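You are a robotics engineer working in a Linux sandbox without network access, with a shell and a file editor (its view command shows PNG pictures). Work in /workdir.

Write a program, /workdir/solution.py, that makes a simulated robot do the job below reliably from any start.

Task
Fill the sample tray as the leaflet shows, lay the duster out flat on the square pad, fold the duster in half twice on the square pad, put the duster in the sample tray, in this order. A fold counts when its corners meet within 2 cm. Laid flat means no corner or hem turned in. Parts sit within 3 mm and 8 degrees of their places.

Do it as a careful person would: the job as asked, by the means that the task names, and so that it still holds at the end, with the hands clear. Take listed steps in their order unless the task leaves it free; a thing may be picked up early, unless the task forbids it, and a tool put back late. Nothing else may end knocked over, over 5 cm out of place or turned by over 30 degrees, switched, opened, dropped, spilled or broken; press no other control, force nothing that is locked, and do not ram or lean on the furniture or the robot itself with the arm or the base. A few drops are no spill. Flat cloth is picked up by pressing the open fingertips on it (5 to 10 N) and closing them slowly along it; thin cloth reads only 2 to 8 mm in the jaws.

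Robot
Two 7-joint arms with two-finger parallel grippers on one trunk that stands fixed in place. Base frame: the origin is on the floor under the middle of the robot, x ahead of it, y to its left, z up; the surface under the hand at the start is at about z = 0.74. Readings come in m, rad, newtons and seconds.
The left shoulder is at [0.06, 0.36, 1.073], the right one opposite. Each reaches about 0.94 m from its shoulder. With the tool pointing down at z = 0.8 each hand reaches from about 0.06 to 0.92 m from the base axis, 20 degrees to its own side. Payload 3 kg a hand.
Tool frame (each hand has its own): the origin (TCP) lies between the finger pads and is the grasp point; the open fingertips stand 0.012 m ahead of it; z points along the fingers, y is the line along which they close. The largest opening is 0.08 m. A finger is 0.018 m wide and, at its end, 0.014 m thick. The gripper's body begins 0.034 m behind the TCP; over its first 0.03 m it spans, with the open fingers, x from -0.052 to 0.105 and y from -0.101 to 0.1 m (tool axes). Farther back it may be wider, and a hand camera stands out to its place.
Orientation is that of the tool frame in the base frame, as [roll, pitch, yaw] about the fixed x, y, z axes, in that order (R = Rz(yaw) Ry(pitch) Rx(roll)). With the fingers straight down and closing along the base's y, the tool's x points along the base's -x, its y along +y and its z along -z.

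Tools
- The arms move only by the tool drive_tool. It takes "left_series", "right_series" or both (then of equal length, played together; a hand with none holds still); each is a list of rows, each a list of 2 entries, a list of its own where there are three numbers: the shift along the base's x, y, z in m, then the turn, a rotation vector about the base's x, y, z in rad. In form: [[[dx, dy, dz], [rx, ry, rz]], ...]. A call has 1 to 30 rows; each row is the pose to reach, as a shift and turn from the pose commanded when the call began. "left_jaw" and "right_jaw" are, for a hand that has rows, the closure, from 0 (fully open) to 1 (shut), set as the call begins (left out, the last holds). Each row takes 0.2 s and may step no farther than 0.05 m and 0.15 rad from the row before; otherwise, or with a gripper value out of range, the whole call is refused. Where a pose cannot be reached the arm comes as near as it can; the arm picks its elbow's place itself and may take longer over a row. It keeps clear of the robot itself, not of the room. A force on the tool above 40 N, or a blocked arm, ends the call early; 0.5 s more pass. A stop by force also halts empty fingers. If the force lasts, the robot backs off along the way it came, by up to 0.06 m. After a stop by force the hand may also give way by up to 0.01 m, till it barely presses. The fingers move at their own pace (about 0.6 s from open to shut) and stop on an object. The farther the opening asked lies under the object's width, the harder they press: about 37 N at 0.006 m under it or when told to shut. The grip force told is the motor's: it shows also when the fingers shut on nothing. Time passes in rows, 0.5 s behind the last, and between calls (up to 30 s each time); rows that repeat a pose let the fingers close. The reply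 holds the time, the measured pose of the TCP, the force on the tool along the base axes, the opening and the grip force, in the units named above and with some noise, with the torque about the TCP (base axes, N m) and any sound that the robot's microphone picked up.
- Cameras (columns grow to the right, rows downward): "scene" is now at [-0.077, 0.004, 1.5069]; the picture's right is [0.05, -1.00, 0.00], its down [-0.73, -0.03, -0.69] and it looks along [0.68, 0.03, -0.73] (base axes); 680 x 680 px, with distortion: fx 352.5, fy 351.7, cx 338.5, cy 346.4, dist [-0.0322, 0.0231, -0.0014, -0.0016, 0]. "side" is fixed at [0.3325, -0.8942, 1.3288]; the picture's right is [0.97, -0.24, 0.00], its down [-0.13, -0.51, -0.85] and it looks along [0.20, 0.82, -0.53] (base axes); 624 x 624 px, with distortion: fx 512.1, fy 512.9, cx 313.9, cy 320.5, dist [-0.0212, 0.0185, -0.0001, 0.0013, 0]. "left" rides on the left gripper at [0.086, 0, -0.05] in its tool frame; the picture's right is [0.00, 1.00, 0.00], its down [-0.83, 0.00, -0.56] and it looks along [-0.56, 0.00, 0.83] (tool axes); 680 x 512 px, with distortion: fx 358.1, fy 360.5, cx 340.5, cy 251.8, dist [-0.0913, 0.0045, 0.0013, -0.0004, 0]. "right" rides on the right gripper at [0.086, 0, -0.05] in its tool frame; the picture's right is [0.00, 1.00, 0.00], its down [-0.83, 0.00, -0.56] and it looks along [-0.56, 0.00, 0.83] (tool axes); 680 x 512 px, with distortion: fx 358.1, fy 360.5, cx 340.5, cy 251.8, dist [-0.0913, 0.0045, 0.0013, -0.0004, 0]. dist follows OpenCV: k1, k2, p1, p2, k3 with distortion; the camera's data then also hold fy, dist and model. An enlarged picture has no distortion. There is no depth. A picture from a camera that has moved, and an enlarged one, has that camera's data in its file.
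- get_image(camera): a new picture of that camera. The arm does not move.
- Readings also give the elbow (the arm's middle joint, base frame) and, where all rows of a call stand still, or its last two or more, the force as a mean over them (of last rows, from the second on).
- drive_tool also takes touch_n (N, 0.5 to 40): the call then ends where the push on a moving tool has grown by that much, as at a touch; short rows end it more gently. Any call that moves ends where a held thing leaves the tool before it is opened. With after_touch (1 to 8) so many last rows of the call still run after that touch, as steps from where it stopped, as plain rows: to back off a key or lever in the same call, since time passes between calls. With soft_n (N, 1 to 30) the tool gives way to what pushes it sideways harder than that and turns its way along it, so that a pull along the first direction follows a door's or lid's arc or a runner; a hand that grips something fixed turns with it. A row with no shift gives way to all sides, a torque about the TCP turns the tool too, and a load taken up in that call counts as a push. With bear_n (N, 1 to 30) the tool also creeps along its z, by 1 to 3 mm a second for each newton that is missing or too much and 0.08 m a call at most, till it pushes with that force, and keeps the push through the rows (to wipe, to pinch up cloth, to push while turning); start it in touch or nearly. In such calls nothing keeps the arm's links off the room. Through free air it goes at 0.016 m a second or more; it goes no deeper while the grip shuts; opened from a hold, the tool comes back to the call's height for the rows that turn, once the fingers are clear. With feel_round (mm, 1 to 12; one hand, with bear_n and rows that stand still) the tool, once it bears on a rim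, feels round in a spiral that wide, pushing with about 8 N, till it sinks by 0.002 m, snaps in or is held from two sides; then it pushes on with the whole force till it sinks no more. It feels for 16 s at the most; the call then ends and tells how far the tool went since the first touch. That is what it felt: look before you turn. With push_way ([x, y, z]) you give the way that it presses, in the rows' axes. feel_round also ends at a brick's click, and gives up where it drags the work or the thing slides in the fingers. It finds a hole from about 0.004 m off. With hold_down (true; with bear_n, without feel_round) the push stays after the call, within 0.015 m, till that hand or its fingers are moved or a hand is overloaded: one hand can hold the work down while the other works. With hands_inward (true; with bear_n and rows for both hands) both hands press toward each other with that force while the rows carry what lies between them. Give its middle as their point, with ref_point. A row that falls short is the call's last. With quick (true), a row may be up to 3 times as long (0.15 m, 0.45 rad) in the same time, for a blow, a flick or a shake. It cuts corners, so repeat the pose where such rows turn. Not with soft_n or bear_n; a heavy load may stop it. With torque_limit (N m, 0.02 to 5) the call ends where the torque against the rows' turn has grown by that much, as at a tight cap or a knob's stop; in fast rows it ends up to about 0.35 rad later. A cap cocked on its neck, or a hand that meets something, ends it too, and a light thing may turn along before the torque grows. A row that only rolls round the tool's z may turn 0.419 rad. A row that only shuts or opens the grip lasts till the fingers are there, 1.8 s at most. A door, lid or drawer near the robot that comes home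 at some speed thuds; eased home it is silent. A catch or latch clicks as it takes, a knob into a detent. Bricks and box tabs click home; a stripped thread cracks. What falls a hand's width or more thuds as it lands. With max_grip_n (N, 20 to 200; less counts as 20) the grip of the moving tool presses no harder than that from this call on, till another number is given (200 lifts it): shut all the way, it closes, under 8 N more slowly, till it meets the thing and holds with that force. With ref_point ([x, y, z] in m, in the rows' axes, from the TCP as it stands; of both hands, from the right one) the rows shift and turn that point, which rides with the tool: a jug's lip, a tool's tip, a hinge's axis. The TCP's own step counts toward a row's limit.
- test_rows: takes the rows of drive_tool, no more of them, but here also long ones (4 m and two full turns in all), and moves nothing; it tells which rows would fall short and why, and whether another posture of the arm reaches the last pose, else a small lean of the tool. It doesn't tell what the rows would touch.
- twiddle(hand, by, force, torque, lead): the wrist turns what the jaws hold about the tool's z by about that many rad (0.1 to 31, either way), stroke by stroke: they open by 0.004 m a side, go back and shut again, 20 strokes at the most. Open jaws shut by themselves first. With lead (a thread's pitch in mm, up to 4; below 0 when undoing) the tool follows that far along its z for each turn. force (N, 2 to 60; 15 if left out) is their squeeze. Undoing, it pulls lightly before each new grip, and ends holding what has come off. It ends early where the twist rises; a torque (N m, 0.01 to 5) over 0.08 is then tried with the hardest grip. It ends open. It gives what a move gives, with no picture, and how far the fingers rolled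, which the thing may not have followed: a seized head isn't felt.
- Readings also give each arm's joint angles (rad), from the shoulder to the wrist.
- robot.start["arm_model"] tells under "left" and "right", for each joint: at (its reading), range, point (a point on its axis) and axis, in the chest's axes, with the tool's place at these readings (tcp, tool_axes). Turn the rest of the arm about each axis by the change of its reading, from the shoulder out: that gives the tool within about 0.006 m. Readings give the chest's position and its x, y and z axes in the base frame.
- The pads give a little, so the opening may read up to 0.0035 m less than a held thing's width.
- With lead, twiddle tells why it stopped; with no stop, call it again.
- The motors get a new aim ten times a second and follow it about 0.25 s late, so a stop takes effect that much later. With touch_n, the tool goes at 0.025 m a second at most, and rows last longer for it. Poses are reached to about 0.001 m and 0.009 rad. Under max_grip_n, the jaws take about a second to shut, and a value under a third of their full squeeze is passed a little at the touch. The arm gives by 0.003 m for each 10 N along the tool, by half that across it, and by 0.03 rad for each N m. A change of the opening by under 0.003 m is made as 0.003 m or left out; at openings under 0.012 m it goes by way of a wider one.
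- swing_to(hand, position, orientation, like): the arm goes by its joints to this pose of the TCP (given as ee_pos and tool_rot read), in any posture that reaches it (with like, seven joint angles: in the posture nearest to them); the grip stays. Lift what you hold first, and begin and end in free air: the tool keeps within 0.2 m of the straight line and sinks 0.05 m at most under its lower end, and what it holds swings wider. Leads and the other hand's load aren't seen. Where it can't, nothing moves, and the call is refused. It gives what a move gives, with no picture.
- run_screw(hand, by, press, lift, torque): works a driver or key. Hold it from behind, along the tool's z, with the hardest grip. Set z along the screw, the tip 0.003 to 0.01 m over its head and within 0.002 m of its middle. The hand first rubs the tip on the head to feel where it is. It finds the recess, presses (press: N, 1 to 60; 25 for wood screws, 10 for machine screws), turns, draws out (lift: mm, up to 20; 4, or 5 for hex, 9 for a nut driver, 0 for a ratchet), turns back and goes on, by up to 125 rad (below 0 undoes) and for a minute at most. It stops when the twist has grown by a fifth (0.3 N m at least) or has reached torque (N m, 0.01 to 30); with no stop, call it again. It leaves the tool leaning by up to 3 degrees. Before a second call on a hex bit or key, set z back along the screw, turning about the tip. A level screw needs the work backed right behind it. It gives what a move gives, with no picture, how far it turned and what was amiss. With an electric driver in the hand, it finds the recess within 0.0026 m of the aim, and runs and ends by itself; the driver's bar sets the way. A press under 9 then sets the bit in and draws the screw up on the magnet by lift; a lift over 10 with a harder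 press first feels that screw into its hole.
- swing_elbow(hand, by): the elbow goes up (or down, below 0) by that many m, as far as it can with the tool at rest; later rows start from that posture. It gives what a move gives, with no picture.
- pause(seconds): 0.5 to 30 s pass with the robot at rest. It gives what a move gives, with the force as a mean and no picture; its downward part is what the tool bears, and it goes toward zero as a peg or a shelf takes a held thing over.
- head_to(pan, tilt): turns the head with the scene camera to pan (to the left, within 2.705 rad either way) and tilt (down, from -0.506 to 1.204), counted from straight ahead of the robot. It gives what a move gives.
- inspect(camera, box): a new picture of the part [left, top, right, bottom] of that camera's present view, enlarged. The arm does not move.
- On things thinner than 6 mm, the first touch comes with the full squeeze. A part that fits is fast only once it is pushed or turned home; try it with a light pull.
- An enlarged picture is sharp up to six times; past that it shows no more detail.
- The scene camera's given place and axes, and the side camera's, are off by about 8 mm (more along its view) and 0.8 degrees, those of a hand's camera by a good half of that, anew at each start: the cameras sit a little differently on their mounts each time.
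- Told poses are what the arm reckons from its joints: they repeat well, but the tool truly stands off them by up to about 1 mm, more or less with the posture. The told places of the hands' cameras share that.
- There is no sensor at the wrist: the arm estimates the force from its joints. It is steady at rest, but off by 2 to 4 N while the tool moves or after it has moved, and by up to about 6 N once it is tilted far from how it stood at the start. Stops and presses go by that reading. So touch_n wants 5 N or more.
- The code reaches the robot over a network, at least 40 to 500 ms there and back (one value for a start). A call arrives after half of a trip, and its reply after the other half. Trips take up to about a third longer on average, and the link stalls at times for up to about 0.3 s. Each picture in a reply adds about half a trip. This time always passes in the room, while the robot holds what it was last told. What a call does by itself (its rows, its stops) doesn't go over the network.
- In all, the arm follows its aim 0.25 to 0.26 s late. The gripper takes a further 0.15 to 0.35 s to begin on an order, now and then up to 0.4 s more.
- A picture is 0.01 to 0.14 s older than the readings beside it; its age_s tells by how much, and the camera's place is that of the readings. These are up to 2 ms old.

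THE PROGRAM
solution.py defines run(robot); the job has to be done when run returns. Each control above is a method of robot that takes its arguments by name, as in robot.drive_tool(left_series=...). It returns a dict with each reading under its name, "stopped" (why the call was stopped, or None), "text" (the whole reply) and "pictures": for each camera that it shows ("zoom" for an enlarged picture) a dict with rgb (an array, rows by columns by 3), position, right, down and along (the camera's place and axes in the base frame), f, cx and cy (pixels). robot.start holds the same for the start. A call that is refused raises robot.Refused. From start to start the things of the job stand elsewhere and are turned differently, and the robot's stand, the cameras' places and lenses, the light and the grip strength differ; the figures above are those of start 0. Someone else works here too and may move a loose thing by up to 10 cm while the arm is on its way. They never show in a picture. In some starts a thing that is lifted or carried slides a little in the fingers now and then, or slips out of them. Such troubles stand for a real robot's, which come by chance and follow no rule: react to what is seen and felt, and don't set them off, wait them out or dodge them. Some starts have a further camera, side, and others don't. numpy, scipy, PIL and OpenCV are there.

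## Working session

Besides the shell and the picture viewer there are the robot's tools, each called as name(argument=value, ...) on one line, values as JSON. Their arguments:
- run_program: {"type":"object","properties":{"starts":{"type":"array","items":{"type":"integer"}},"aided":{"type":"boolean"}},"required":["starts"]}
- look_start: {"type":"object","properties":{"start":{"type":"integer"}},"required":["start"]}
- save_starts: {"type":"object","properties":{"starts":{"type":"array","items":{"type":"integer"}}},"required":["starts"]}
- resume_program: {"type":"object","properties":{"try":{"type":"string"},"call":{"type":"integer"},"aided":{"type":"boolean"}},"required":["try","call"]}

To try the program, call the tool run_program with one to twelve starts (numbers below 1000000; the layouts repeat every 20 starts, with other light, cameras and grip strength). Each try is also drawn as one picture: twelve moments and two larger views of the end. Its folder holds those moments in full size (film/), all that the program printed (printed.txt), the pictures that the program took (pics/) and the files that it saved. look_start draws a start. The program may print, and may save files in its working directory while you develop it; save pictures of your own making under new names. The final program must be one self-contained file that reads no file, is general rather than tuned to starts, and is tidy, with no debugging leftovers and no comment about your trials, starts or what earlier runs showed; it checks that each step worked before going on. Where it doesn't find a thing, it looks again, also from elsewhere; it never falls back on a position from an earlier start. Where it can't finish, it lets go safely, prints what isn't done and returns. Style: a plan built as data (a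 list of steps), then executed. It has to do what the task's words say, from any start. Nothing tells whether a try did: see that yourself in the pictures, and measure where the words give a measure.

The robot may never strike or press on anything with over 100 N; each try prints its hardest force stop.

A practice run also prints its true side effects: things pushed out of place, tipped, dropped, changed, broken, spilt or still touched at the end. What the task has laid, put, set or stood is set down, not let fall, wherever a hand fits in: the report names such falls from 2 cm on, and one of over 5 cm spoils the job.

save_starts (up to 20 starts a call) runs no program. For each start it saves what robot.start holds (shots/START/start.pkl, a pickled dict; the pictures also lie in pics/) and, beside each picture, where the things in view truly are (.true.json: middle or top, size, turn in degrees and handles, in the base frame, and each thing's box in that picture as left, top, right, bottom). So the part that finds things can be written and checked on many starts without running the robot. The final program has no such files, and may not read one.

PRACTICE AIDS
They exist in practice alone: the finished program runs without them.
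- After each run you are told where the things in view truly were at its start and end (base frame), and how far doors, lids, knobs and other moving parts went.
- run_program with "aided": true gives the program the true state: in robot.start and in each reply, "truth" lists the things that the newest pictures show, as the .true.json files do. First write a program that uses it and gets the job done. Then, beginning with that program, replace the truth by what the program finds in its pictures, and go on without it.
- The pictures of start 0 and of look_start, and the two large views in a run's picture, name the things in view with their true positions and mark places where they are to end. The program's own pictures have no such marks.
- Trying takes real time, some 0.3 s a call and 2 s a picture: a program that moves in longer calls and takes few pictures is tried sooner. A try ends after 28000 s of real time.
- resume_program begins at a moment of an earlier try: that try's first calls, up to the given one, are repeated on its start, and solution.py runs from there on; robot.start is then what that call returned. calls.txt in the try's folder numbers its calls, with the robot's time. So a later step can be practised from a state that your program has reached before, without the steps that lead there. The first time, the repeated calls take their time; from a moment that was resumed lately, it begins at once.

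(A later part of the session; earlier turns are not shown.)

```bash
cd /workdir; cat src/a_base.py src/f_shape.py
```

```text
"""Fill the sample tray, lay the duster flat, fold it twice and put it in the tray."""
from collections import Counter, namedtuple
from functools import partial
from itertools import product

import cv2
import numpy as np
from scipy import ndimage, optimize
from scipy.spatial.transform import Rotation

HANDS = ("left", "right")
SHOULDER = {"left": np.array([0.06, 0.36, 1.073]), "right": np.array([0.06, -0.36, 1.073])}
OUTWARD = {"left": 1, "right": -1}
MAX_OPENING = 0.08
FINGERTIP = 0.012
CAMERA_MOUNT = np.array([0.086, 0.0, -0.05])
CAMERA_TILT = np.arctan2(0.563, 0.8265)
FINGERS_DOWN = Rotation.from_matrix(np.diag([-1.0, 1.0, -1.0]))
UP = np.array([0.0, 0.0, 1.0])
TABLE_Z = 0.74


class Trouble(Exception):
    """A step did not work out."""


# ---------------------------------------------------------------- geometry

def unit(v):
    v = np.asarray(v, float)
    return v / max(np.linalg.norm(v), 1e-12)


def heading(angle):
    return np.array([np.cos(angle), np.sin(angle)])


def bearing(v):
    return float(np.arctan2(v[1], v[0]))


def normal(v):
    return np.array([-v[1], v[0]])


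def distance(a, b):
    return float(np.linalg.norm(np.asarray(a) - np.asarray(b)))


def nearest_angle(angle, to, period=2 * np.pi):
    return (angle - to + period / 2) % period - period / 2 + to


def at_height(xy, z):
    xy = np.asarray(xy, float)[..., :2]
    return np.concatenate([xy, np.broadcast_to(z, xy.shape[:-1])[..., None]], -1)


def placed(points, frame):
    """Points of a thing's own frame in the base frame; frame is (x, y, yaw)."""
    c, s = np.cos(frame[2]), np.sin(frame[2])
    return np.asarray(points, float) @ np.array([[c, s], [-s, c]]) + np.asarray(frame[:2])


def within(frame, points):
    """Points of the base frame in a thing's own frame."""
    return placed(np.asarray(points)[..., :2] - frame[:2], (0, 0, -frame[2]))


class Pose(namedtuple("Pose", "position yaw lean")):
    """A tool pose: yaw 0 has the camera toward the robot, lean is the way the wrist is tipped (rad)."""

    def __new__(cls, position, yaw=0.0, lean=(0.0, 0.0)):
        return super().__new__(cls, np.array(position, float), float(yaw), np.array(lean, float))

    @property
    def rotation(self):
        tip = Rotation.from_rotvec([-self.lean[1], self.lean[0], 0.0])
        return tip * Rotation.from_euler("z", self.yaw) * FINGERS_DOWN

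    def at(self, position):
        return Pose(position, self.yaw, self.lean)

    def shifted(self, shift):
        return self.at(self.position + shift)

    def level(self, z):
        return self.at(at_height(self.position, z))

    def toward(self, other, part):
        return Pose(*(a + (b - a) * part for a, b in zip(self, other)))


def easy_yaw(hand, position):
    """The yaw in the middle of the wrist's range at this place."""
    return bearing(np.asarray(position)[:2] - SHOULDER[hand][:2]) - OUTWARD[hand] * np.pi / 4


def arm_span(hand, pose):
    """How far the wrist's middle stands from the shoulder."""
    tilt = np.linalg.norm(pose.lean)
    axis = np.array([*(pose.lean * np.sinc(tilt / np.pi)), np.cos(tilt)])
    flange = pose.position + 0.207 * axis - SHOULDER[hand]
    along = flange @ axis
    return float(np.hypot(np.linalg.norm(flange - along * axis) - 0.088, along))


def in_reach(hand, pose):
    return 0.215 < arm_span(hand, pose) < 0.704 and abs(pose.yaw - easy_yaw(hand, pose.position)) < 2.65


def eased(hand, pose, axis=None, most=0.8):
    """The pose, leaned as little as it takes to come within reach (only along axis, if given), or None."""
    way = unit(SHOULDER[hand][:2] - pose.position[:2]) if axis is None else axis
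    leaned = (Pose(pose.position, pose.yaw, pose.lean + way * amount * sign)
              for amount in np.arange(0, most + 0.01, 0.02) for sign in (1, -1))
    return next((option for option in leaned if in_reach(hand, option)), None)


def in_steps(stations, step, turn):
    """Stations (each with a pose for every moving hand), with others put between them to keep the steps small."""
    rows = stations[:1]
    for goals in stations[1:]:
        legs = list(zip(rows[-1], goals))
        count = max(1, *(int(np.ceil(max(distance(a.position, b.position) / step,
                                         np.hypot(a.yaw - b.yaw, distance(a.lean, b.lean)) / turn))) for a, b in legs))
        rows += [[a.toward(b, (i + 1) / count) for a, b in legs] for i in range(count)]
    return rows


def looking_pose(target, height, yaw=0.0, slant=0.0):
    """The pose from which a hand's camera looks at target, slant rad off the vertical."""
    pose = Pose(target, yaw, heading(yaw) * (CAMERA_TILT - slant))
    along = pose.rotation.apply([-np.sin(CAMERA_TILT), 0.0, np.cos(CAMERA_TILT)])
    return pose.shifted(-along * height - pose.rotation.apply(CAMERA_MOUNT))


# ---------------------------------------------------------------- pictures

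class View:
    """A picture with its camera; error is the mount's shift and turn in the camera's own axes."""

    def __init__(self, picture, error=np.zeros(6)):
        self.picture = picture
        self.rgb = picture["rgb"]
        axes = np.column_stack([picture["right"], picture["down"], picture["along"]])
        self.position = np.asarray(picture["position"]) + axes @ error[:3]
        self.axes = axes @ Rotation.from_rotvec(error[3:]).as_matrix()
        self.focus = np.array([picture["f"], picture.get("fy", picture["f"])])
        self.middle = np.array([picture["cx"], picture["cy"]])
        self.dist = np.asarray(picture.get("dist", np.zeros(5)), float)
        self.size = np.array(self.rgb.shape[1::-1])

    def _distort(self, q):
        k1, k2, p1, p2, k3 = self.dist
        x, y = q[..., 0], q[..., 1]
        r2 = np.minimum(x * x + y * y, 3.0)
        gain = 1 + r2 * (k1 + r2 * (k2 + r2 * k3))
        return np.stack([x * gain + 2 * p1 * x * y + p2 * (r2 + 2 * x * x),
                         y * gain + 2 * p2 * x * y + p1 * (r2 + 2 * y * y)], -1)

    def project(self, points):
        local = (np.asarray(points, float) - self.position) @ self.axes
        return self._distort(local[..., :2] / np.maximum(local[..., 2:], 1e-4)) * self.focus + self.middle

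    def on_plane(self, pixels, z):
        seen = (np.asarray(pixels, float) - self.middle) / self.focus
        q = seen.copy()
        for _ in range(12):
            q += seen - self._distort(q)
        rays = at_height(q, 1.0) @ self.axes.T
        return self.position[:2] + rays[..., :2] * ((z - self.position[2]) / rays[..., 2:])

    def shows(self, points, margin=2):
        pixels = self.project(points)
        return np.all((pixels >= margin) & (pixels <= self.size - 1 - margin), -1)

    def sample(self, points, image=None):
        """The picture's values at a grid (rows, columns, 3) of points."""
        pixels = self.project(points).clip(-9, 4000).astype(np.float32)
        image = self.rgb.astype(np.float32) if image is None else image
        return cv2.remap(image, pixels[..., 0], pixels[..., 1], cv2.INTER_LINEAR, borderMode=cv2.BORDER_REPLICATE)


class Grid:
    """A map of a level plane: rows run along x, columns along y."""

    def __init__(self, middle, half, cell):
        self.cell = cell
        self.origin = np.asarray(middle, float)[:2] - half
        self.shape = tuple(np.round(2 * np.broadcast_to(half, 2) / cell).astype(int) + 1)

    def points(self, z):
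        return at_height(self.place(np.moveaxis(np.indices(self.shape), 0, -1)), z)

    def place(self, index):
        return self.origin + np.asarray(index) * self.cell

    def index(self, xy):
        return (np.asarray(xy)[..., :2] - self.origin) / self.cell


# ---------------------------------------------------------------- the robot

class Body:
    """The robot's controls in terms of poses, with its newest readings."""

    def __init__(self, robot):
        self.robot = robot
        self.readings = dict(robot.start)
        self.pictures = dict(robot.start["pictures"])
        self.camera_error = {camera: np.zeros(6) for camera in HANDS + ("scene",)}

    def call(self, control, **arguments):
        try:
            reply = getattr(self.robot, control)(**arguments)
        except self.robot.Refused as refusal:
            raise Trouble(f"{control} was refused: {refusal}") from refusal
        self.readings.update(reply)
        return reply

    def pose(self, hand):
        position = self.readings[hand + "_ee_pos"]
        rotation = Rotation.from_euler("xyz", self.readings[hand + "_tool_rot"])
        wrist = -rotation.apply(UP)
        lean = unit(wrist[:2]) * np.arccos(np.clip(wrist[2], -1, 1))
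        twist = Pose(position, 0.0, lean).rotation.inv() * rotation
        return Pose(position, nearest_angle(-twist.as_rotvec()[2], easy_yaw(hand, position)), lean)

    def opening(self, hand):
        return self.readings[hand + "_opening"]

    def joints(self, hand):
        return list(self.readings[hand + "_joint angles"])

    def drive(self, routes, step=0.045, opening=None, settle=0, **options):
        """Take each hand through its list of poses, leaned where the reach asks for it; tells whether it got there."""
        hands = list(routes)
        start = [self.pose(hand) for hand in hands]
        rows = [[eased(hand, pose) or pose for hand, pose in zip(hands, row)]
                for row in in_steps([start, *zip(*routes.values())], step, 0.12)[1:]]
        rows = in_steps([start] + rows + rows[-1:] * settle, 0.049, 0.128)
        for first in range(0, len(rows) - 1, 30):
            part, arguments = rows[first + 1:first + 31], dict(options)
            for hand, origin, poses in zip(hands, rows[first], zip(*part)):
                arguments[hand + "_series"] = [[(pose.position - origin.position).tolist(),
                                                (pose.rotation * origin.rotation.inv()).as_rotvec().tolist()]
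                                               for pose in poses]
                if opening is not None and first == 0:
                    arguments[hand + "_jaw"] = 1 - opening / MAX_OPENING
            stopped = self.call("drive_tool", **arguments)["stopped"]
            if stopped or any(distance(self.pose(hand).position, goal.position) > 0.012
                              for hand, goal in zip(hands, part[-1])):
                return False
        return True

    def move(self, hand, *poses, **options):
        return self.drive({hand: poses}, **options)

    def stay(self, hands, rows=1, opening=None, shift=(0.0, 0.0, 0.0), **options):
        """Stand still, after a small shift at most, while the fingers move or the tool bears down."""
        for hand in hands:
            options[hand + "_series"] = [[[float(v) for v in shift], [0.0] * 3]] * rows
            if opening is not None:
                options[hand + "_jaw"] = 1 - opening / MAX_OPENING
        return self.call("drive_tool", **options)

    def view(self, camera):
        self.pictures[camera] = self.call("get_image", camera=camera)["pictures"][camera]
        return View(self.pictures[camera], self.camera_error[camera])

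    def camera(self, camera):
        """The camera as it stands now, with its last picture."""
        picture = dict(self.pictures[camera])
        if camera in HANDS:
            pose = self.pose(camera)
            sine, cosine = np.sin(CAMERA_TILT), np.cos(CAMERA_TILT)
            right, down, along = pose.rotation.apply([[0, 1, 0], [-cosine, 0, -sine], [-sine, 0, cosine]])
            picture.update(position=pose.position + pose.rotation.apply(CAMERA_MOUNT),
                           right=right, down=down, along=along)
        return View(picture, self.camera_error[camera])

    def close_up(self, camera, point, radius):
        """An enlarged picture of what lies within radius of point."""
        now = self.camera(camera)
        zoom = np.clip(now.size[1] * distance(point, now.position) / (2 * radius * now.focus[0]), 1.05, 5.9)
        half = now.size / zoom / 2
        middle = np.clip(now.project(point), half, now.size - half)
        box = [int(v) for v in np.concatenate([middle - half, middle + half])]
        return View(self.call("inspect", camera=camera, box=box)["pictures"]["zoom"], self.camera_error[camera])


# ---------------------------------------------------------------- seeing the duster

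DUSTER_SIDE = 0.267
DUSTER_HUE = np.radians(54)
CLOTH_Z = TABLE_Z + 0.004
FINGERS_ROW, FINGERS_GAP = 0.70, (0.30, 0.68)
Corner = namedtuple("Corner", "place inward clean index")


def is_orange(view, points):
    """Which of a grid of points show the duster's colour."""
    colour = lab(cv2.GaussianBlur(view.sample(points), (0, 0), 0.8))
    chroma = (colour[..., 1] + 1j * colour[..., 2]) * np.exp(-1j * DUSTER_HUE)
    return (chroma.real - 2 * np.abs(chroma.imag) > 15) & view.shows(points)


def orange_patch(view, grid, z):
    """The largest patch of the duster's colour on a grid, holes filled."""
    mask = is_orange(view, grid.points(z))
    labels, count = ndimage.label(ndimage.binary_opening(ndimage.binary_closing(mask), iterations=2))
    if count == 0:
        return mask & False
    return ndimage.binary_fill_holes(labels == 1 + np.argmax(np.bincount(labels.ravel())[1:]))


def clear_of_fingers(view, points, margin=6):
    """Which points a hand's camera shows beside its own open fingers."""
    column, row = np.moveaxis(view.project(points) / view.size, -1, 0)
    return view.shows(points, margin) & ((row < FINGERS_ROW) | ((column > FINGERS_GAP[0]) & (column < FINGERS_GAP[1])))


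class Shape:
    """The duster's outline seen from above: points anticlockwise, a step apart.

    The tips are in the order near right, far right, far left, near left; the sides right, far, left, near.
    """

    STEP = 0.002

    def __init__(self, mask, grid):
        self.spread = float(mask.sum()) * (grid.cell / DUSTER_SIDE) ** 2
        self.middle = grid.place(np.argwhere(mask).mean(0))
        contour = max(cv2.findContours(np.uint8(mask), cv2.RETR_EXTERNAL, cv2.CHAIN_APPROX_NONE)[0], key=len)
        points = grid.place(ndimage.gaussian_filter1d(contour[:, 0, ::-1].astype(float), 1.5, axis=0, mode="wrap"))
        if cv2.contourArea(np.float32(points), oriented=True) < 0:
            points = points[::-1]
        points = np.vstack([points, points[:1]])
        run = np.r_[0, np.cumsum(np.linalg.norm(np.diff(points, axis=0), axis=1))]
        even = np.arange(0, run[-1], self.STEP)
        self.points = np.column_stack([np.interp(even, run, points[:, i]) for i in range(2)])
        self.corners = self._corners()
        self.frame, self.half = self._rectangle()
        self.tips = [self._tip(placed(way, (0, 0, self.frame[2]))) for way in SQUARE]
        self.sides = np.array([distance(self.tips[i].place, self.tips[(i + 1) % 4].place) for i in range(4)])
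        self.notch = max(-self.depth(point) for point in outline(np.array([tip.place for tip in self.tips]), 20)[0])

    def _rectangle(self):
        """The frame and the half sizes of the smallest rectangle round the outline."""
        middle, _, degrees = cv2.minAreaRect(np.float32(self.points))
        frame = np.array([*middle, nearest_angle(np.radians(degrees), 0, np.pi / 2)])
        return frame, np.abs(within(frame, self.points)).max(0)

    def _tip(self, way):
        """The corner that lies farthest out in a direction."""
        index = int(np.argmax(self.points @ way))
        near = [corner for corner in self.corners if distance(corner.place, self.points[index]) < 0.008]
        return near[0] if near else Corner(self.points[index], -unit(way), 0.0, index)

    def depth(self, place):
        """How far a place lies inside the outline."""
        return cv2.pointPolygonTest(np.float32(self.points * 1000), (place[0] * 1000, place[1] * 1000), True) / 1000

    def edge_at(self, place, inward):
        """Where a line through a place enters the outline."""
        aside = np.abs((self.points - place) @ normal(inward))
        near = self.points[aside < 0.009]
        depth = (near - place) @ inward
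        return place + inward * np.median(depth[depth < depth.min() + 0.02]) if len(near) else place

    def stretch(self, index, first, last):
        """The outline's points from first to last m on from an index (back, if below 0)."""
        steps = np.arange(round(abs(first) / self.STEP), round(abs(last) / self.STEP) + 1) * int(np.sign(last))
        return self.points[(index + steps) % len(self.points)]

    def inward(self, index):
        return normal(unit(self.stretch(index, 0, 0.012)[-1] - self.stretch(index, 0, -0.012)[-1]))

    def _corners(self):
        """The outline's tips; clean is 1 for a sharp right angle between straight sides."""
        ahead, behind = ((np.roll(self.points, k, 0) - self.points) @ [1, 1j] for k in (-12, 12))
        angle = np.angle(behind / ahead) % (2 * np.pi)
        corners = []
        for index in np.flatnonzero((angle < 2.3) & (angle == ndimage.minimum_filter1d(angle, 21, mode="wrap"))):
            sides = [self.stretch(index, 0.008, way * 0.045) for way in (1, -1)]
            lines = [(side.mean(0), unit(side[len(side) // 2:].mean(0) - side[:len(side) // 2].mean(0)))
                     for side in sides]
            wobble = max(np.std(side @ normal(line[1])) for side, line in zip(sides, lines))
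            blunt = distance(crossing(*lines), self.points[index])
            askew = np.arcsin(np.clip(lines[0][1] @ lines[1][1], -1, 1))
            clean = np.exp(-(askew / 0.35) ** 2 - (blunt / 0.008) ** 2 - (wobble / 0.0025) ** 2)
            place = crossing(*lines) if blunt < 0.006 else self.points[index]
            corners.append(Corner(place, unit(lines[0][1] + lines[1][1]), float(clean), int(index)))
        return corners

    def straight_from(self, corner, way, slack=0.012):
        """The far end of the straight stretch of outline that leaves a corner."""
        side = self.stretch(corner.index, 0, way * 1.1 * DUSTER_SIDE) - corner.place
        reach = np.linalg.norm(side, axis=1)
        first = heading(bearing(corner.inward) - way * np.pi / 4)
        good = [i for i in range(10, len(side)) if reach[i] < DUSTER_SIDE + 0.01 and unit(side[i]) @ first > 0.9
                and np.abs(side[:i] @ normal(unit(side[i]))).max() < slack]
        return corner.place + side[max(good, key=lambda i: reach[i], default=10)]


def duster_shape(view, near, half=0.36, z=CLOTH_Z, cell=0.001):
    grid = Grid(near, half, cell)
    mask = orange_patch(view, grid, z)
    return Shape(mask, grid) if mask.sum() * cell ** 2 > 0.0012 else None


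def spot_duster(job):
    """Where the duster lies, roughly, by the head's camera."""
    park(job, *HANDS)
    for pan in (0.0, 0.45, -0.45):
        job.body.call("head_to", pan=pan, tilt=0.87)
        shape = duster_shape(job.body.view("scene"), WORK_MIDDLE + [0, 0.2], WORK_HALF, cell=0.003)
        if shape and shape.spread > 0.08:
            return shape.middle
    raise Trouble("the duster is not in sight")


def clings(job, hand):
    """Whether the duster hangs on a fingertip of the open, raised hand."""
    view, pose = job.body.view(hand), job.body.pose(hand)
    round_tip = Grid((0.0, 0.045), 0.014, 0.002).points(FINGERTIP + 0.003)
    share = max(is_orange(view, pose.position + (round_tip * [1, side, 1]) @ pose.rotation.as_matrix().T).mean()
                for side in (1, -1))
    if share > 0.03: print('  NOTE clings', hand, share)
    return share > 0.25


def clear_hands(job):
    """Raise the hands from the duster, and shake it off low over the table if it clings to a finger."""
    body = job.body
    hands = [hand for hand in HANDS if body.pose(hand).position[2] < TABLE_Z + 0.12]
    rise(job, hands, TABLE_Z + 0.07)
    for _ in range(3):
        if not hands:
            return
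        raised = {hand: Pose(at_height(body.pose(hand).position, TABLE_Z + 0.28), body.pose(hand).yaw) for hand in hands}
        body.drive({hand: [pose] for hand, pose in raised.items()}, opening=MAX_OPENING)
        hands = [hand for hand in hands if clings(job, hand)]
        for hand in hands:
            body.move(hand, raised[hand].level(TABLE_Z + 0.17))
            body.call("drive_tool", quick=True,
                      **{hand + "_series": [[[0, 0, dip], [0, 0, 0]] for dip in (-0.07, 0) * 3 + (0,)]})


def overhead_poses(job, near, turn):
    """The camera that can look down on a place, and the poses of both hands for that."""
    yaw = -np.pi / 2 + turn
    left = looking_pose(at_height(near + heading(yaw) * 0.07, TABLE_Z), 0.45, yaw, 0.15)
    if arm_span("left", left) < 0.72:
        aside = Pose([max(job.pad[0] - 0.08, 0.42), min(job.pad[1], near[1]) - 0.42, 0.95], np.pi / 2)
        return "left", {"left": [left], "right": [aside]}
    park(job, "left")
    return "right", {"right": [looking_pose(at_height(near, TABLE_Z), 0.42, turn, 0.2)]}


def look_at_duster(job, near):
    """The duster's whole outline, seen from above."""
    clear_hands(job)
    for attempt in range(5):
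        camera, routes = overhead_poses(job, near, 0.5 * (attempt % 2))
        if job.body.drive(routes, opening=MAX_OPENING):
            view = job.body.view(camera)
            shape = duster_shape(view, near)
            if shape and shape.spread > 0.08:
                if clear_of_fingers(view, at_height(shape.points, CLOTH_Z)).all():
                    job.duster = shape
                    job.body.robot.seen(shape)
                    unwind(job, 0.4)
                    return shape
                near = shape.frame[:2]
                continue
        near = spot_duster(job)
    raise Trouble("the duster cannot be seen whole")
```

```bash
cd /workdir; cat src/g_cloth.py
```

```text
# ---------------------------------------------------------------- handling the duster

PRESS_Z = TABLE_Z + 0.020
HOVER_Z = TABLE_Z + 0.060
X, Y = np.eye(2)

# inset: from the cloth's edge to the middle between the fingers; least: the opening that shows a good hold.
Pinch = namedtuple("Pinch", "opening inset force least")
HEAP_PINCH = Pinch(opening=0.035, inset=0.014, force=8, least=0.0008)
EDGE_PINCH = Pinch(opening=0.032, inset=0.009, force=7, least=0.0008)

# length: of the cloth under the hands; travel: of the hands as they come down; low, lean: how they end.
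Landing = namedtuple("Landing", "length travel low lean")
SHEET_LANDING = Landing(length=0.256, travel=0.31, low=0.033, lean=0.38)
SPREAD_LANDING = Landing(length=0.23, travel=0.27, low=0.033, lean=0.3)


def home(job):
    """The frame in which the duster is to lie: on the pad, a little toward where both hands work best."""
    return np.array([*placed((np.clip(0.55 - job.pad[0], -0.018, 0.018), 0.0), job.pad), job.pad[2]])


def workable(job, hand, pose, opening):
    """The pose, tilted into reach with the fingertips level; None if it is out of reach or close to other things."""
    pose = eased(hand, pose, heading(pose.yaw), most=0.4)
    if pose is None or clearance(job, pose, opening, None) <= 0:
        return None
    off_walls = max(box_gap(job.tray, TRAY_HALF, pose.position), -box_gap(bay_frame(job), BAY_HALF, pose.position))
    return pose if off_walls > 0.025 + opening / 2 else None


def one_hand(hand, place, closing, like=None):
    """A pose at place whose fingers close along a direction."""
    like = easy_yaw(hand, place) if like is None else like
    return Pose(at_height(place, PRESS_Z), nearest_angle(bearing(closing) + np.pi / 2, like, np.pi))


def in_line(middle, along, span, z=PRESS_Z):
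    """Poses for both hands, back to back and span apart along a direction that runs from the right to the left one."""
    yaw = nearest_angle(bearing(along), np.pi / 2)
    return {hand: Pose(at_height(middle + along * OUTWARD[hand] * span / 2, z), yaw - np.pi * (hand == "left"))
            for hand in HANDS}


def by_hand(stations):
    return {hand: [station[hand] for station in stations] for hand in stations[0]}


def hand_span(job):
    return distance(*(job.body.pose(hand).position for hand in HANDS))


def holds(job, hand, least=0.0008):
    return least < job.body.opening(hand) < 0.02


def press(job, poses, opening, force, slant=None):
    """Bring the fingertips down on the cloth; with slant, they stroke onto it along that shift (one for each hand)."""
    slant = slant or dict.fromkeys(poses, np.zeros(2))
    stations = [{hand: pose.shifted(at_height(-slant[hand] * back, high)) for hand, pose in poses.items()}
                for back, high in ((1.0, 0.045), (1.0, 0.012), (0.3, 0.004), (0.0, 0.0))]
    rise(job, poses, HOVER_Z)
    if not (job.body.drive(by_hand(stations[:1]), opening=opening) and job.body.drive(by_hand(stations[1:]), step=0.017)):
        raise Trouble("the hands cannot get down to the duster")
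    job.body.stay(poses, 7, bear_n=force)


def pinch(job, poses, how, inward=None):
    """Press the open fingertips on the cloth and close them slowly along it.

    With inward, the finger on that side stays where it is and the other one comes to it, so that no layer is dragged.
    """
    body, poses = job.body, {hand: workable(job, hand, pose, how.opening) for hand, pose in poses.items()}
    if not all(poses.values()):
        raise Trouble("the duster cannot be pinched where it lies")
    press(job, poses, how.opening, how.force)
    if inward is None:
        body.stay(poses, 3, opening=0.0, bear_n=how.force)
    else:
        widths = np.linspace(how.opening, 0.012, 6)
        for width, narrower in zip(widths, [*widths[1:], 0.0]):
            body.stay(poses, 2, narrower, at_height(inward * min(width - narrower, 0.008) / 2, 0.0), bear_n=how.force)
    body.drive({hand: [body.pose(hand).shifted(UP * 0.012)] for hand in poses}, step=0.006, opening=0.0)
    if not all(holds(job, hand, how.least) for hand in poses):
        raise Trouble("the pinch did not take the cloth")


def carry(job, stations, step=0.03, settle=0):
    """Move the hands that hold the cloth."""
    if not job.body.drive(by_hand(stations), step=step, settle=settle):
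        raise Trouble("the duster slipped or the hands were stopped")
    if not all(holds(job, hand) for hand in stations[0]):
        raise Trouble("the duster slipped")


def land(job, lifted, ends, way, how):
    """Lift the cloth till it hangs, then draw it out along a direction, shallow at first so that no hem turns under."""
    def station(part, high):
        return {hand: Pose(at_height(pose.position[:2] + way * how.travel * (part - 1), TABLE_Z + high),
                           pose.yaw, way * how.lean * max(part, 0)) for hand, pose in ends.items()}

    carry(job, [lifted, station(-0.05, how.length + 0.025)], settle=3)
    carry(job, [station(part, how.length - (how.length - how.low) * part ** 2) for part in np.linspace(0, 1, 9)], 0.025)


def drag(job, ends, force=4):
    """Move the hands that press on the cloth."""
    job.body.drive({hand: [pose.level(job.body.pose(hand).position[2])] for hand, pose in ends.items()},
                   step=0.015, bear_n=force)
    rise(job, ends, HOVER_Z)


def let_go(job, hands, opening=0.035):
    job.body.stay(hands, 2, opening=opening)
    rise(job, hands, HOVER_Z + 0.01)


def lay_aside(job):
    """After a mishap: lower what is still held onto the pad and let go."""
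    holding = [hand for hand in HANDS if holds(job, hand)]
    routes = {hand: [job.body.pose(hand)] for hand in holding}
    if len(holding) == 1 and routes[holding[0]][0].position[2] > HOVER_Z:
        pose = routes[holding[0]][0]
        park(job, *set(HANDS) - set(holding))
        routes[holding[0]] = [pose.at(at_height(job.pad + [0, 0.03, 0], pose.position[2]))]
    if holding:
        job.body.drive({hand: poses + [poses[-1].level(min(poses[-1].position[2], TABLE_Z + 0.04))]
                        for hand, poses in routes.items()}, step=0.03)
        let_go(job, holding)
    rise(job, HANDS, HOVER_Z)


# ---------------------------------------------------------------- opening the duster out

def hem_spots(shape):
    """Indices into the outline that are likely to lie on a hem, a little way from a corner; the likeliest first."""
    options = []
    for corner, way in product(shape.corners, (1, -1)):
        straight = distance(shape.straight_from(corner, way, 0.006), corner.place)
        along = np.clip(straight - 0.015, 0.045, 0.075)
        worth = corner.clean + 4 * min(straight, 0.09) - (straight > DUSTER_SIDE)
        options.append((-worth, int(corner.index + way * along / shape.STEP) % len(shape.points)))
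    return [index for _, index in sorted(options)] + list(range(0, len(shape.points), 20))


def fetch(job, shape):
    """Bring the duster back to the pad from on the tray or beyond it."""
    spots = sorted(Grid(shape.middle, 0.15, 0.02).points(0.0).reshape(-1, 3)[:, :2], key=shape.depth, reverse=True)
    poses = (one_hand("right", spot, X).shifted(UP * 0.01) for spot in spots if shape.depth(spot) > 0.01)
    pose = next((pose for pose in poses if workable(job, "right", pose, HEAP_PINCH.opening)), None)
    if pose is None:
        raise Trouble("the duster is out of reach")
    park(job, "left")
    pinch(job, {"right": pose}, HEAP_PINCH)
    carry(job, [{"right": pose.level(TABLE_Z + 0.32)}])
    lay_aside(job)


def lift_and_trail(job, shape, attempt):
    """Hang the duster from the left hand and lay it down in a trail, whose tip is a corner."""
    poses = [one_hand("left", shape.points[i] + shape.inward(i) * HEAP_PINCH.inset, shape.inward(i))
             for i in hem_spots(shape)]
    poses = [pose for pose in poses if workable(job, "left", pose, HEAP_PINCH.opening)]
    if not poses:
        raise Trouble("the duster is out of reach")
    pose = poses[attempt // 2 % min(3, len(poses))]
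    pinch(job, {"left": pose}, HEAP_PINCH)
    far_left = max(job.pad[1] - 0.1, 0.0)
    x, y = np.clip(job.pad[0] - 0.05, 0.43, 0.52 - 0.3 * far_left), job.pad[1] - 0.25 * far_left
    yaw = nearest_angle(-np.pi / 2, pose.yaw)
    carry(job, [{"left": station} for station in (
        Pose(at_height((pose.position[:2] + shape.middle) / 2, TABLE_Z + 0.21), pose.yaw),
        Pose(at_height(shape.middle, TABLE_Z + 0.41), pose.yaw), Pose([x, y - 0.09, TABLE_Z + 0.41], yaw))],
        step=0.04, settle=3)
    carry(job, [{"left": Pose([x, y + aside, TABLE_Z + high], yaw)}
                for aside, high in ((-0.08, 0.35), (0.03, 0.29), (0.26, 0.07), (0.32, 0.045))])


def spread_across(job):
    """Take the trail's tip too, stretch the duster between the hands and lay it down so that a hem faces the robot."""
    held = job.body.pose("left").position[:2]
    view = look_from(job, "right", looking_pose(at_height(held - [0, 0.27], TABLE_Z), 0.30, np.pi / 2, 0.35))
    shape = duster_shape(view, held - [0, 0.2], 0.25)
    if shape is None:
        raise Trouble("the duster's trail is not in sight")
    tip = shape.points[np.argmax(np.linalg.norm(shape.points - held, axis=1))]
    inward = unit(shape.points[np.linalg.norm(shape.points - tip, axis=1) < 0.04].mean(0) - tip)
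    poses = [one_hand("right", tip + inward * 0.018, closing, np.pi / 2) for closing in (normal(inward), X)]
    pose = next((pose for pose in poses if workable(job, "right", pose, HEAP_PINCH.opening)), poses[0])
    pinch(job, {"right": pose}, HEAP_PINCH)
    way, end = heading(-0.4), np.array([max(job.pad[0] + 0.04, 0.62), job.pad[1] + 0.05])
    start, span = end - way * SPREAD_LANDING.travel, max(distance(held, pose.position[:2]) - 0.02, 0.16)
    carry(job, [{hand: job.body.pose(hand).level(TABLE_Z + 0.13) for hand in HANDS},
                in_line(start, normal(way), span, TABLE_Z + 0.26)])
    job.body.drive(by_hand([in_line(start, normal(way), 0.40, TABLE_Z + 0.26)]), step=0.005, touch_n=5)
    span = hand_span(job) - 0.008
    land(job, in_line(start, normal(way), span, TABLE_Z + 0.26), in_line(end, normal(way), span), way, SPREAD_LANDING)
    let_go(job, HANDS)
    return end - way * 0.09


def best_edge(job, shape):
    """Poses for pinching the straight edge that is most likely a whole hem, and its inward way; or None."""
    options = []
    for corner, way, turn in product(shape.corners, (1, -1), (1, -1)):
        end = shape.straight_from(corner, way)
        length, along = distance(end, corner.place), unit(end - corner.place)
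        partners = [other.clean for other in shape.corners if distance(other.place, end) < 0.02]
        is_hem = corner.clean > 0.25 and length > 0.17 or partners and 0.23 < length < DUSTER_SIDE + 0.005
        inward = normal(along) * way
        poses = in_line((corner.place + end) / 2 + inward * EDGE_PINCH.inset, along * turn, length - 0.028)
        if is_hem and along[1] * turn > (0.5 if length < 0.24 else 0.25) and \
                all(workable(job, hand, pose, EDGE_PINCH.opening) for hand, pose in poses.items()):
            worth = length + 0.1 * (corner.clean + max(partners, default=0)) + 0.03 * along[1] * turn
            options.append((worth, poses, inward))
    return max(options, key=lambda option: option[0])[1:] if options else None


def lay_out(job, poses, inward):
    """Lift the duster by an edge and draw it down onto the pad, the other side up, which undoes the pinch's crease."""
    pinch(job, poses, EDGE_PINCH)
    right, left = (poses[hand].position[:2] for hand in ("right", "left"))
    along, span, travel = unit(left - right), distance(left, right), SHEET_LANDING.travel
    way = X * np.sign(inward @ -normal(along))
    start = np.clip(home(job)[:2] + way * (0.125 - travel), [0.31, -np.inf], [0.82, np.inf])
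    land(job, in_line((left + right) / 2 + inward * 0.05, along, span, TABLE_Z + 0.2),
         in_line(start + way * travel, Y, span), way, SHEET_LANDING)
    let_go(job, HANDS)


# ---------------------------------------------------------------- smoothing the duster

def inside(shape, spot, depth=0.016):
    """A spot of the shape's frame, drawn toward the middle till it lies on the cloth."""
    return next((spot * part for part in np.arange(1, 0.3, -0.03)
                 if shape.depth(placed(spot * part, shape.frame)) > depth), spot * 0.3)


def comb(job, shape, goal):
    """Draw the duster forward or back by its two leading corners, which unrolls what is turned under behind."""
    way = np.sign(goal[0] - shape.frame[0]) or 1.0
    short = DUSTER_SIDE / 2 - shape.half
    spots = {hand: inside(shape, (shape.half - 0.024) * [way, OUTWARD[hand]]) for hand in HANDS}
    starts = {hand: Pose(at_height(placed(spot, shape.frame), PRESS_Z), -OUTWARD[hand] * np.pi / 2 + shape.frame[2])
              for hand, spot in spots.items()}
    wider = np.clip(short[1], 0.0, 0.010) + 0.001
    ends = {hand: Pose(at_height(placed(spot + [way * short[0], OUTWARD[hand] * wider], goal), PRESS_Z),
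                       -OUTWARD[hand] * np.pi / 2 + goal[2]) for hand, spot in spots.items()}
    if min(box_gap(job.tray, TRAY_HALF, pose.position) for pose in starts.values()) < 0.03:
        raise Trouble("the duster lies too close to the tray")
    press(job, starts, 0.0, 4, {hand: np.array([way * 0.035, OUTWARD[hand] * 0.02]) for hand in HANDS})
    drag(job, ends)


def draw_sideways(job, shape, goal):
    """Draw the duster left or right by its leading edge."""
    way = np.sign(goal[1] - shape.frame[1]) or 1.0
    spot = Y * way * (shape.half[1] - 0.03)
    start = Pose(at_height(placed(spot, shape.frame), PRESS_Z), shape.frame[2] - np.pi / 2)
    end = Pose(at_height(placed(Y * way * (DUSTER_SIDE / 2 - 0.03), goal), PRESS_Z), goal[2] - np.pi / 2)
    if box_gap(job.tray, TRAY_HALF, start.position) < 0.03:
        raise Trouble("the duster lies too close to the tray")
    press(job, {"left": start}, MAX_OPENING, 5)
    drag(job, {"left": end}, 5)


def brush(job, shape, axis):
    """Sweep the fingertips outward over two opposite edges, just above the cloth, which turns hems out."""
    for way, share in product((1, -1), (1, -1)):
        out = placed(axis * way, (0, 0, shape.frame[2]))
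        edge = placed(axis * way * shape.half + normal(axis) * share * (shape.half @ np.abs(normal(axis)) - 0.062), shape.frame)
        start, end = (one_hand("left", edge + out * ahead, normal(out), -0.8) for ahead in (-0.06, 0.03))
        end = eased("left", end, heading(end.yaw), 0.4)
        if end and clearance(job, end, MAX_OPENING, None) > 0.002:
            start = end.at(start.position)
            job.body.move("left", start.level(HOVER_Z), opening=MAX_OPENING)
            job.body.move("left", start, end, end.level(HOVER_Z), step=0.02)


def iron_corners(job, shape):
    """Stroke each blunt corner outward, just above the cloth, and press its crease flat."""
    for way, tip in zip(SQUARE, shape.tips):
        corner, out = placed(way * shape.half, shape.frame), unit(placed(way, (0, 0, shape.frame[2])))
        end = eased("left", one_hand("left", corner - out * 0.012, out))
        if tip.clean < 0.55 and end and workable(job, "left", end, 0.0):
            start = end.at(at_height(corner - out * (0.045 + 2 * max(0.0, -shape.depth(corner))), PRESS_Z + 0.003))
            press(job, {"left": start}, 0.0, 4)
            z = job.body.pose("left").position[2] + 0.003
            job.body.move("left", start.level(z), end.level(z), step=0.01)
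            job.body.stay(["left"], 7, bear_n=10)
            job.body.move("left", end.shifted(at_height(out * 0.004, 0.045)))


def comb_lengthwise(job, shape):
    comb(job, shape, home(job) + [0.07 if job.pad[0] < 0.57 else -0.065, 0, 0])


def comb_sideways(job, shape):
    draw_sideways(job, shape, home(job) + [0, 0.07, 0])


def brush_lengthwise(job, shape):
    brush(job, shape, X)


def brush_sideways(job, shape):
    brush(job, shape, Y)


def is_flat(shape):
    """Whether the outline is the whole square, with sharp corners and straight hems."""
    return (shape.spread > 0.955 and shape.sides.min() > DUSTER_SIDE - 0.011 and shape.notch < 0.011
            and min(tip.clean for tip in shape.tips) > 0.35)


def is_squarish(shape):
    return shape.spread > 0.8 and shape.spread * DUSTER_SIDE ** 2 > 0.88 * 4 * shape.half.prod()


def on_pad(job, shape):
    return box_gap(job.pad, PAD_HALF, shape.points).max() < -0.003


def next_smoothing(shape, done):
    """The smoothing move that this shape calls for, the least tried one first."""
    short = shape.sides < DUSTER_SIDE - 0.009
    lengthwise, sideways = short[[0, 2]].any() or not short.any(), short[[1, 3]].any() or not short.any()
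    blunt = min(tip.clean for tip in shape.tips) < 0.45 and shape.spread > 0.92
    moves = [move for move, wanted in ((iron_corners, blunt), (comb_lengthwise, lengthwise), (comb_sideways, sideways),
                                       (brush_lengthwise, lengthwise), (brush_sideways, sideways)) if wanted]
    return min(moves, key=done.count)


def lay_flat(job):
    """Open the duster out and smooth it till it lies flat on the pad."""
    near, smoothed, layings, trails = spot_duster(job), [], 0, 0
    for _ in range(45):
        shape = look_at_duster(job, near)
        near, off = job.pad[:2], shape.frame - home(job)
        if is_flat(shape) and on_pad(job, shape):
            return
        try:
            if within(job.tray, shape.middle)[1] < TRAY_HALF[1] + 0.02:
                fetch(job, shape)
            elif is_squarish(shape) and abs(off[1]) > max(abs(off[0]), 0.03):
                draw_sideways(job, shape, home(job))
            elif is_squarish(shape) and (is_flat(shape) or abs(off[0]) > 0.04):
                comb(job, shape, home(job))
            elif is_squarish(shape) and len(smoothed) < 5:
                smoothed.append(next_smoothing(shape, smoothed))
                print('  DO', smoothed[-1].__name__)
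                smoothed[-1](job, shape)
            elif layings < (4 if shape.spread > 0.62 else 1) and (edge := best_edge(job, shape)):
                smoothed, layings = [], layings + 1
                print('  DO lay')
                lay_out(job, *edge)
            else:
                smoothed, layings, trails = [], 0, trails + 1
                print('  DO trail')
                lift_and_trail(job, shape, trails - 1)
                near = spread_across(job)
        except Trouble as trouble:
            print("Laying the duster out:", trouble)
            lay_aside(job)
    raise Trouble("it will not lie flat")
```

```bash
cd /workdir; cat src/h_fold.py src/i_plan.py
```

```text
# ---------------------------------------------------------------- folding the duster

# margin: from a corner to the pinch, along the edge; dip: of the outer finger; flap: from the hand to the edge once
# that is unrolled; pucker: how far the pinch draws the corner in; top: the height of the folded cloth.
Fold = namedtuple("Fold", "pinch margin dip lean high flap pucker top")
FIRST_FOLD = Fold(Pinch(0.036, 0.011, 7, 0.0008), margin=0.045, dip=0.0, lean=0.2, high=0.004, flap=0.022, pucker=0.003, top=PAD_Z + 0.005)
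SECOND_FOLD = Fold(Pinch(0.046, 0.016, 11, 0.0025), margin=0.06, dip=0.05, lean=0.6, high=0.015, flap=0.033, pucker=0.006, top=PAD_Z + 0.010)
STRIP = np.array([DUSTER_SIDE / 2, DUSTER_SIDE])
PACKET = np.array([DUSTER_SIDE / 2, DUSTER_SIDE / 2])


def measures(shape, size, slack=0.013):
    """Whether the outline is that of neatly stacked layers of this length and width."""
    over = 2 * shape.half - size
    return over.max() < slack and over.min() > -0.012 and shape.spread * DUSTER_SIDE ** 2 > 0.9 * size.prod()


def skimming(hand, pose, opening, z):
    """The pose, leaned into reach, with its lowest fingertip at height z."""
    pose = eased(hand, pose.level(z + FINGERTIP)) or pose
    return pose.shifted(UP * (z - (pose.position + pose.rotation.apply(hand_points(opening)))[:, 2].min()))


def arc(start, end, height, parts):
    """Stations along an arch between two poses of each hand."""
    return [{hand: start[hand].toward(end[hand], (part + (1 - np.cos(np.pi * part)) / 2) / 2)
             .shifted(UP * height * np.sin(np.pi * part)) for hand in start} for part in parts]


def corner_ahead(job, hand, expected, way):
    """The duster's corner that lies near an expected place and points this way, as a hand's camera shows it."""
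    grid = Grid(expected, 0.035, 0.001)
    cloth = grid.place(np.argwhere(orange_patch(job.body.view(hand), grid, CLOTH_Z + 0.002)))
    corner = cloth[np.argmax(cloth @ way)] if len(cloth) else None
    if corner is None or np.abs(corner - expected).max() > 0.032:
        raise Trouble("the resting corners are not where they were")
    print('  AHEAD', hand, ((corner - expected) * 1000).round(), corner)
    job.body.robot.cloth('ahead')
    return corner


def fold_over(job, shape, routes, fold):
    """Carry an edge over onto the opposite one; routes gives each hand the tip it moves and the tip that is to meet."""
    body, tips = job.body, np.array([tip.place for tip in shape.tips])
    ahead = unit(sum(tips[last] - tips[first] for first, last in routes.values()))
    sides = {hand: normal(ahead) * np.sign(normal(ahead) @ (shape.middle - tips[first]))
             for hand, (first, _) in routes.items()}
    yaws = {hand: nearest_angle(bearing(sides[hand]), easy_yaw(hand, shape.middle)) for hand in routes}

    def beside(hand, corner, back, inward, lean=0.0):
        return Pose(at_height(corner - ahead * back + sides[hand] * inward, PRESS_Z + 0.002), yaws[hand], ahead * lean)

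    def over(corners, back, high, lean=0.0):
        return {hand: skimming(hand, beside(hand, corner, back, fold.margin - fold.pucker, lean), 0.03, fold.top + high)
                for hand, corner in corners.items()}

    grips = {hand: beside(hand, tips[first], 0.0, fold.margin) for hand, (first, _) in routes.items()}
    grips = {hand: pose.at(at_height(shape.edge_at(pose.position[:2], ahead) + ahead * fold.pinch.inset, pose.position[2]))
             for hand, pose in grips.items()}
    pinch(job, {hand: pose._replace(lean=-ahead * fold.dip) for hand, pose in grips.items()}, fold.pinch, ahead)
    body.robot.cloth('pinched')
    start = {hand: body.pose(hand) for hand in routes}
    resting = {hand: tips[last] for hand, (_, last) in routes.items()}
    carry(job, arc(start, over(resting, fold.flap, fold.high), 0.075 - fold.high / 2, np.arange(1, 7) / 10), settle=1)
    for hand, corner in resting.items(): corner_ahead(job, hand, corner, ahead - sides[hand]); print('  TIP', hand, corner)
    carry(job, arc(start, over(resting, fold.flap, fold.high, fold.lean), 0.075 - fold.high / 2, np.arange(7, 11) / 10), settle=1)
    body.stay(routes, 2, opening=0.03)
    body.robot.cloth('opened')
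    body.drive(by_hand([over(resting, fold.flap - 0.012, 0.002), over(resting, -0.02, 0.002)]), step=0.008)
    body.robot.cloth('swept')
    press(job, {hand: skimming(hand, beside(hand, corner, 0.022, 0.028), 0.0, fold.top + 0.002)
                for hand, corner in resting.items()}, 0.0, 8, dict.fromkeys(routes, ahead * 0.03))
    rise(job, routes, HOVER_Z + 0.02)


def fold_once(job):
    """Fold the near half onto the far one, with both hands."""
    unwind(job, 0.25)
    fold_over(job, job.duster, {"right": (0, 1), "left": (3, 2)}, FIRST_FOLD)
    shape = look_at_duster(job, job.pad[:2])
    if not (measures(shape, STRIP) and on_pad(job, shape)):
        raise Trouble("the corners do not meet")


def fold_twice(job):
    """Fold the right half of the strip onto the left one, so that the second fold faces the tray."""
    park(job, "right")
    fold_over(job, job.duster, {"left": (1, 2)}, SECOND_FOLD)
    shape = look_at_duster(job, job.pad[:2])
    if not (measures(shape, PACKET) and on_pad(job, shape)):
        raise Trouble("the corners do not meet")


# ---------------------------------------------------------------- putting the duster away

PACKET_PINCH = Pinch(opening=0.046, inset=0.016, force=9, least=0.0025)
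PACKET_ASKEW = 0.4


def look_in_bay(job):
    """The duster's outline in the tray's bay, seen from above by the right camera."""
    clear_hands(job)
    park(job, "left")
    bay = bay_frame(job)
    view = look_from(job, "right", looking_pose(at_height(bay, TABLE_Z), 0.3, 0.0, 0.15))
    shape = duster_shape(view, bay, 0.25, TRAY_FLOOR_Z + 0.012)
    job.body.robot.seen(shape)
    if shape is None or box_gap(bay, BAY_HALF, shape.middle) > -0.03:
        raise Trouble("it is not in the bay")
    job.duster = shape
    return shape


def stow(job):
    """Take the packet where its two folds meet, so that no layer can slide, and draw it over the wall into the bay."""
    body, shape = job.body, job.duster
    inward = heading(shape.frame[2] + np.pi / 2 - PACKET_ASKEW)
    place = shape.edge_at(placed(0.012 - shape.half, shape.frame), inward) + inward * PACKET_PINCH.inset
    start = Pose(at_height(place, PRESS_Z + 0.003), shape.frame[2] - PACKET_ASKEW, -inward * 0.05)
    end = Pose(at_height(placed((-0.035, -0.055), bay_frame(job)), TRAY_FLOOR_Z + 0.02), job.tray[2] - PACKET_ASKEW - 0.25)
    stations = [start.toward(end, part).level(TABLE_Z + high).shifted([aside, 0, 0])._replace(lean=-inward * lean)
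                for part, high, aside, lean in ((0.08, 0.065, 0, 0.3), (0.8, 0.065, 0.03, 0.3), (0.93, 0.04, 0.015, 0.2))]
    hand, other = ("right", "left") if arm_span("right", start) < 0.71 else ("left", "right")
    park(job, other)
    pinch(job, {hand: start}, PACKET_PINCH, inward)
    body.robot.cloth('pinched')
    carry(job, [{hand: station} for station in stations + [end]], step=0.02)
    body.robot.cloth('carried')
    body.stay([hand], 3, opening=0.04)


def in_bay(job, shape):
    return box_gap(bay_frame(job), BAY_HALF, shape.points).max() < -0.002


def settle(job):
    """Draw the packet clear of the bay's walls and press its loose corners down."""
    shape = look_in_bay(job)
    for _ in range(3):
        if not in_bay(job, shape):
            press(job, {"right": Pose(at_height(shape.frame, PRESS_Z + 0.012), shape.frame[2])}, 0.07, 5)
            drag(job, {"right": Pose(at_height(bay_frame(job), PRESS_Z), job.tray[2])}, 5)
            shape = look_in_bay(job)
    out = heading(shape.frame[2] + np.pi / 2)
    pose = Pose(at_height(placed(shape.half - [0.04, 0.025], shape.frame), PRESS_Z + 0.012), bearing(out))
    if box_gap(bay_frame(job), BAY_HALF, pose.position) < -0.04:
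        press(job, {"right": pose}, 0.04, 9, {"right": out * 0.03})
        shape = look_in_bay(job)
    if not (in_bay(job, shape) and measures(shape, PACKET, 0.03)):
        raise Trouble("it does not lie folded in the bay")
# ---------------------------------------------------------------- the plan

# recover: what frees the hands after a mishap; back_to: the action to take up again then, if not the step's own.
Step = namedtuple("Step", "name action recover back_to tries", defaults=(None, None, 3))

PLAN = [
    Step("find the tray, the pad and the leaflet", find_furniture),
    Step("measure the tray", measure_tray, back_to=find_furniture),
    Step("measure the leaflet", measure_leaflet, back_to=find_furniture),
    Step("find the parts", find_parts),
    *[Step(f"seat the {part.name}", partial(seat_part, part=part), free_hand, find_parts, 4) for part in PARTS],
    Step("check the filled tray", check_parts, back_to=find_parts),
    Step("measure the pad", measure_pad, find_furniture),
    Step("lay the duster flat on the pad", lay_flat, lay_aside),
    Step("fold the duster in half", fold_once, lay_aside, lay_flat, 5),
    Step("fold the duster in half again", fold_twice, lay_aside, lay_flat, 5),
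    Step("put the duster in the tray", stow, lay_aside, lay_flat),
    Step("settle the duster in the tray", settle, lay_aside, lay_flat),
]


def worked(name, action, job):
    """Carry out an action; tells whether it worked."""
    try:
        action(job)
    except Trouble as trouble:
        print(f"Could not {name}: {trouble}.")
        return False
    return True


def execute(plan, job):
    """Work through a plan, going back after a mishap; gives the steps that remain undone."""
    failures, index = Counter(), 0
    while index < len(plan):
        step = plan[index]
        print('STEP', step.name, job.body.robot.n)
        if worked(step.name, step.action, job):
            index += 1
            continue
        failures[step.name] += 1
        if step.recover:
            worked("recover from that", step.recover, job)
        if failures[step.name] == step.tries:
            break
        index = [other.action for other in plan].index(step.back_to or step.action)
    return plan[index:]


def run(robot):
    job = Job(robot)
    undone = execute(PLAN, job)
    worked("clear the hands", lambda job: park(job, *HANDS), job)
    print("Not done: " + "; ".join(step.name for step in undone) + "." if undone else "The job is done.")
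```

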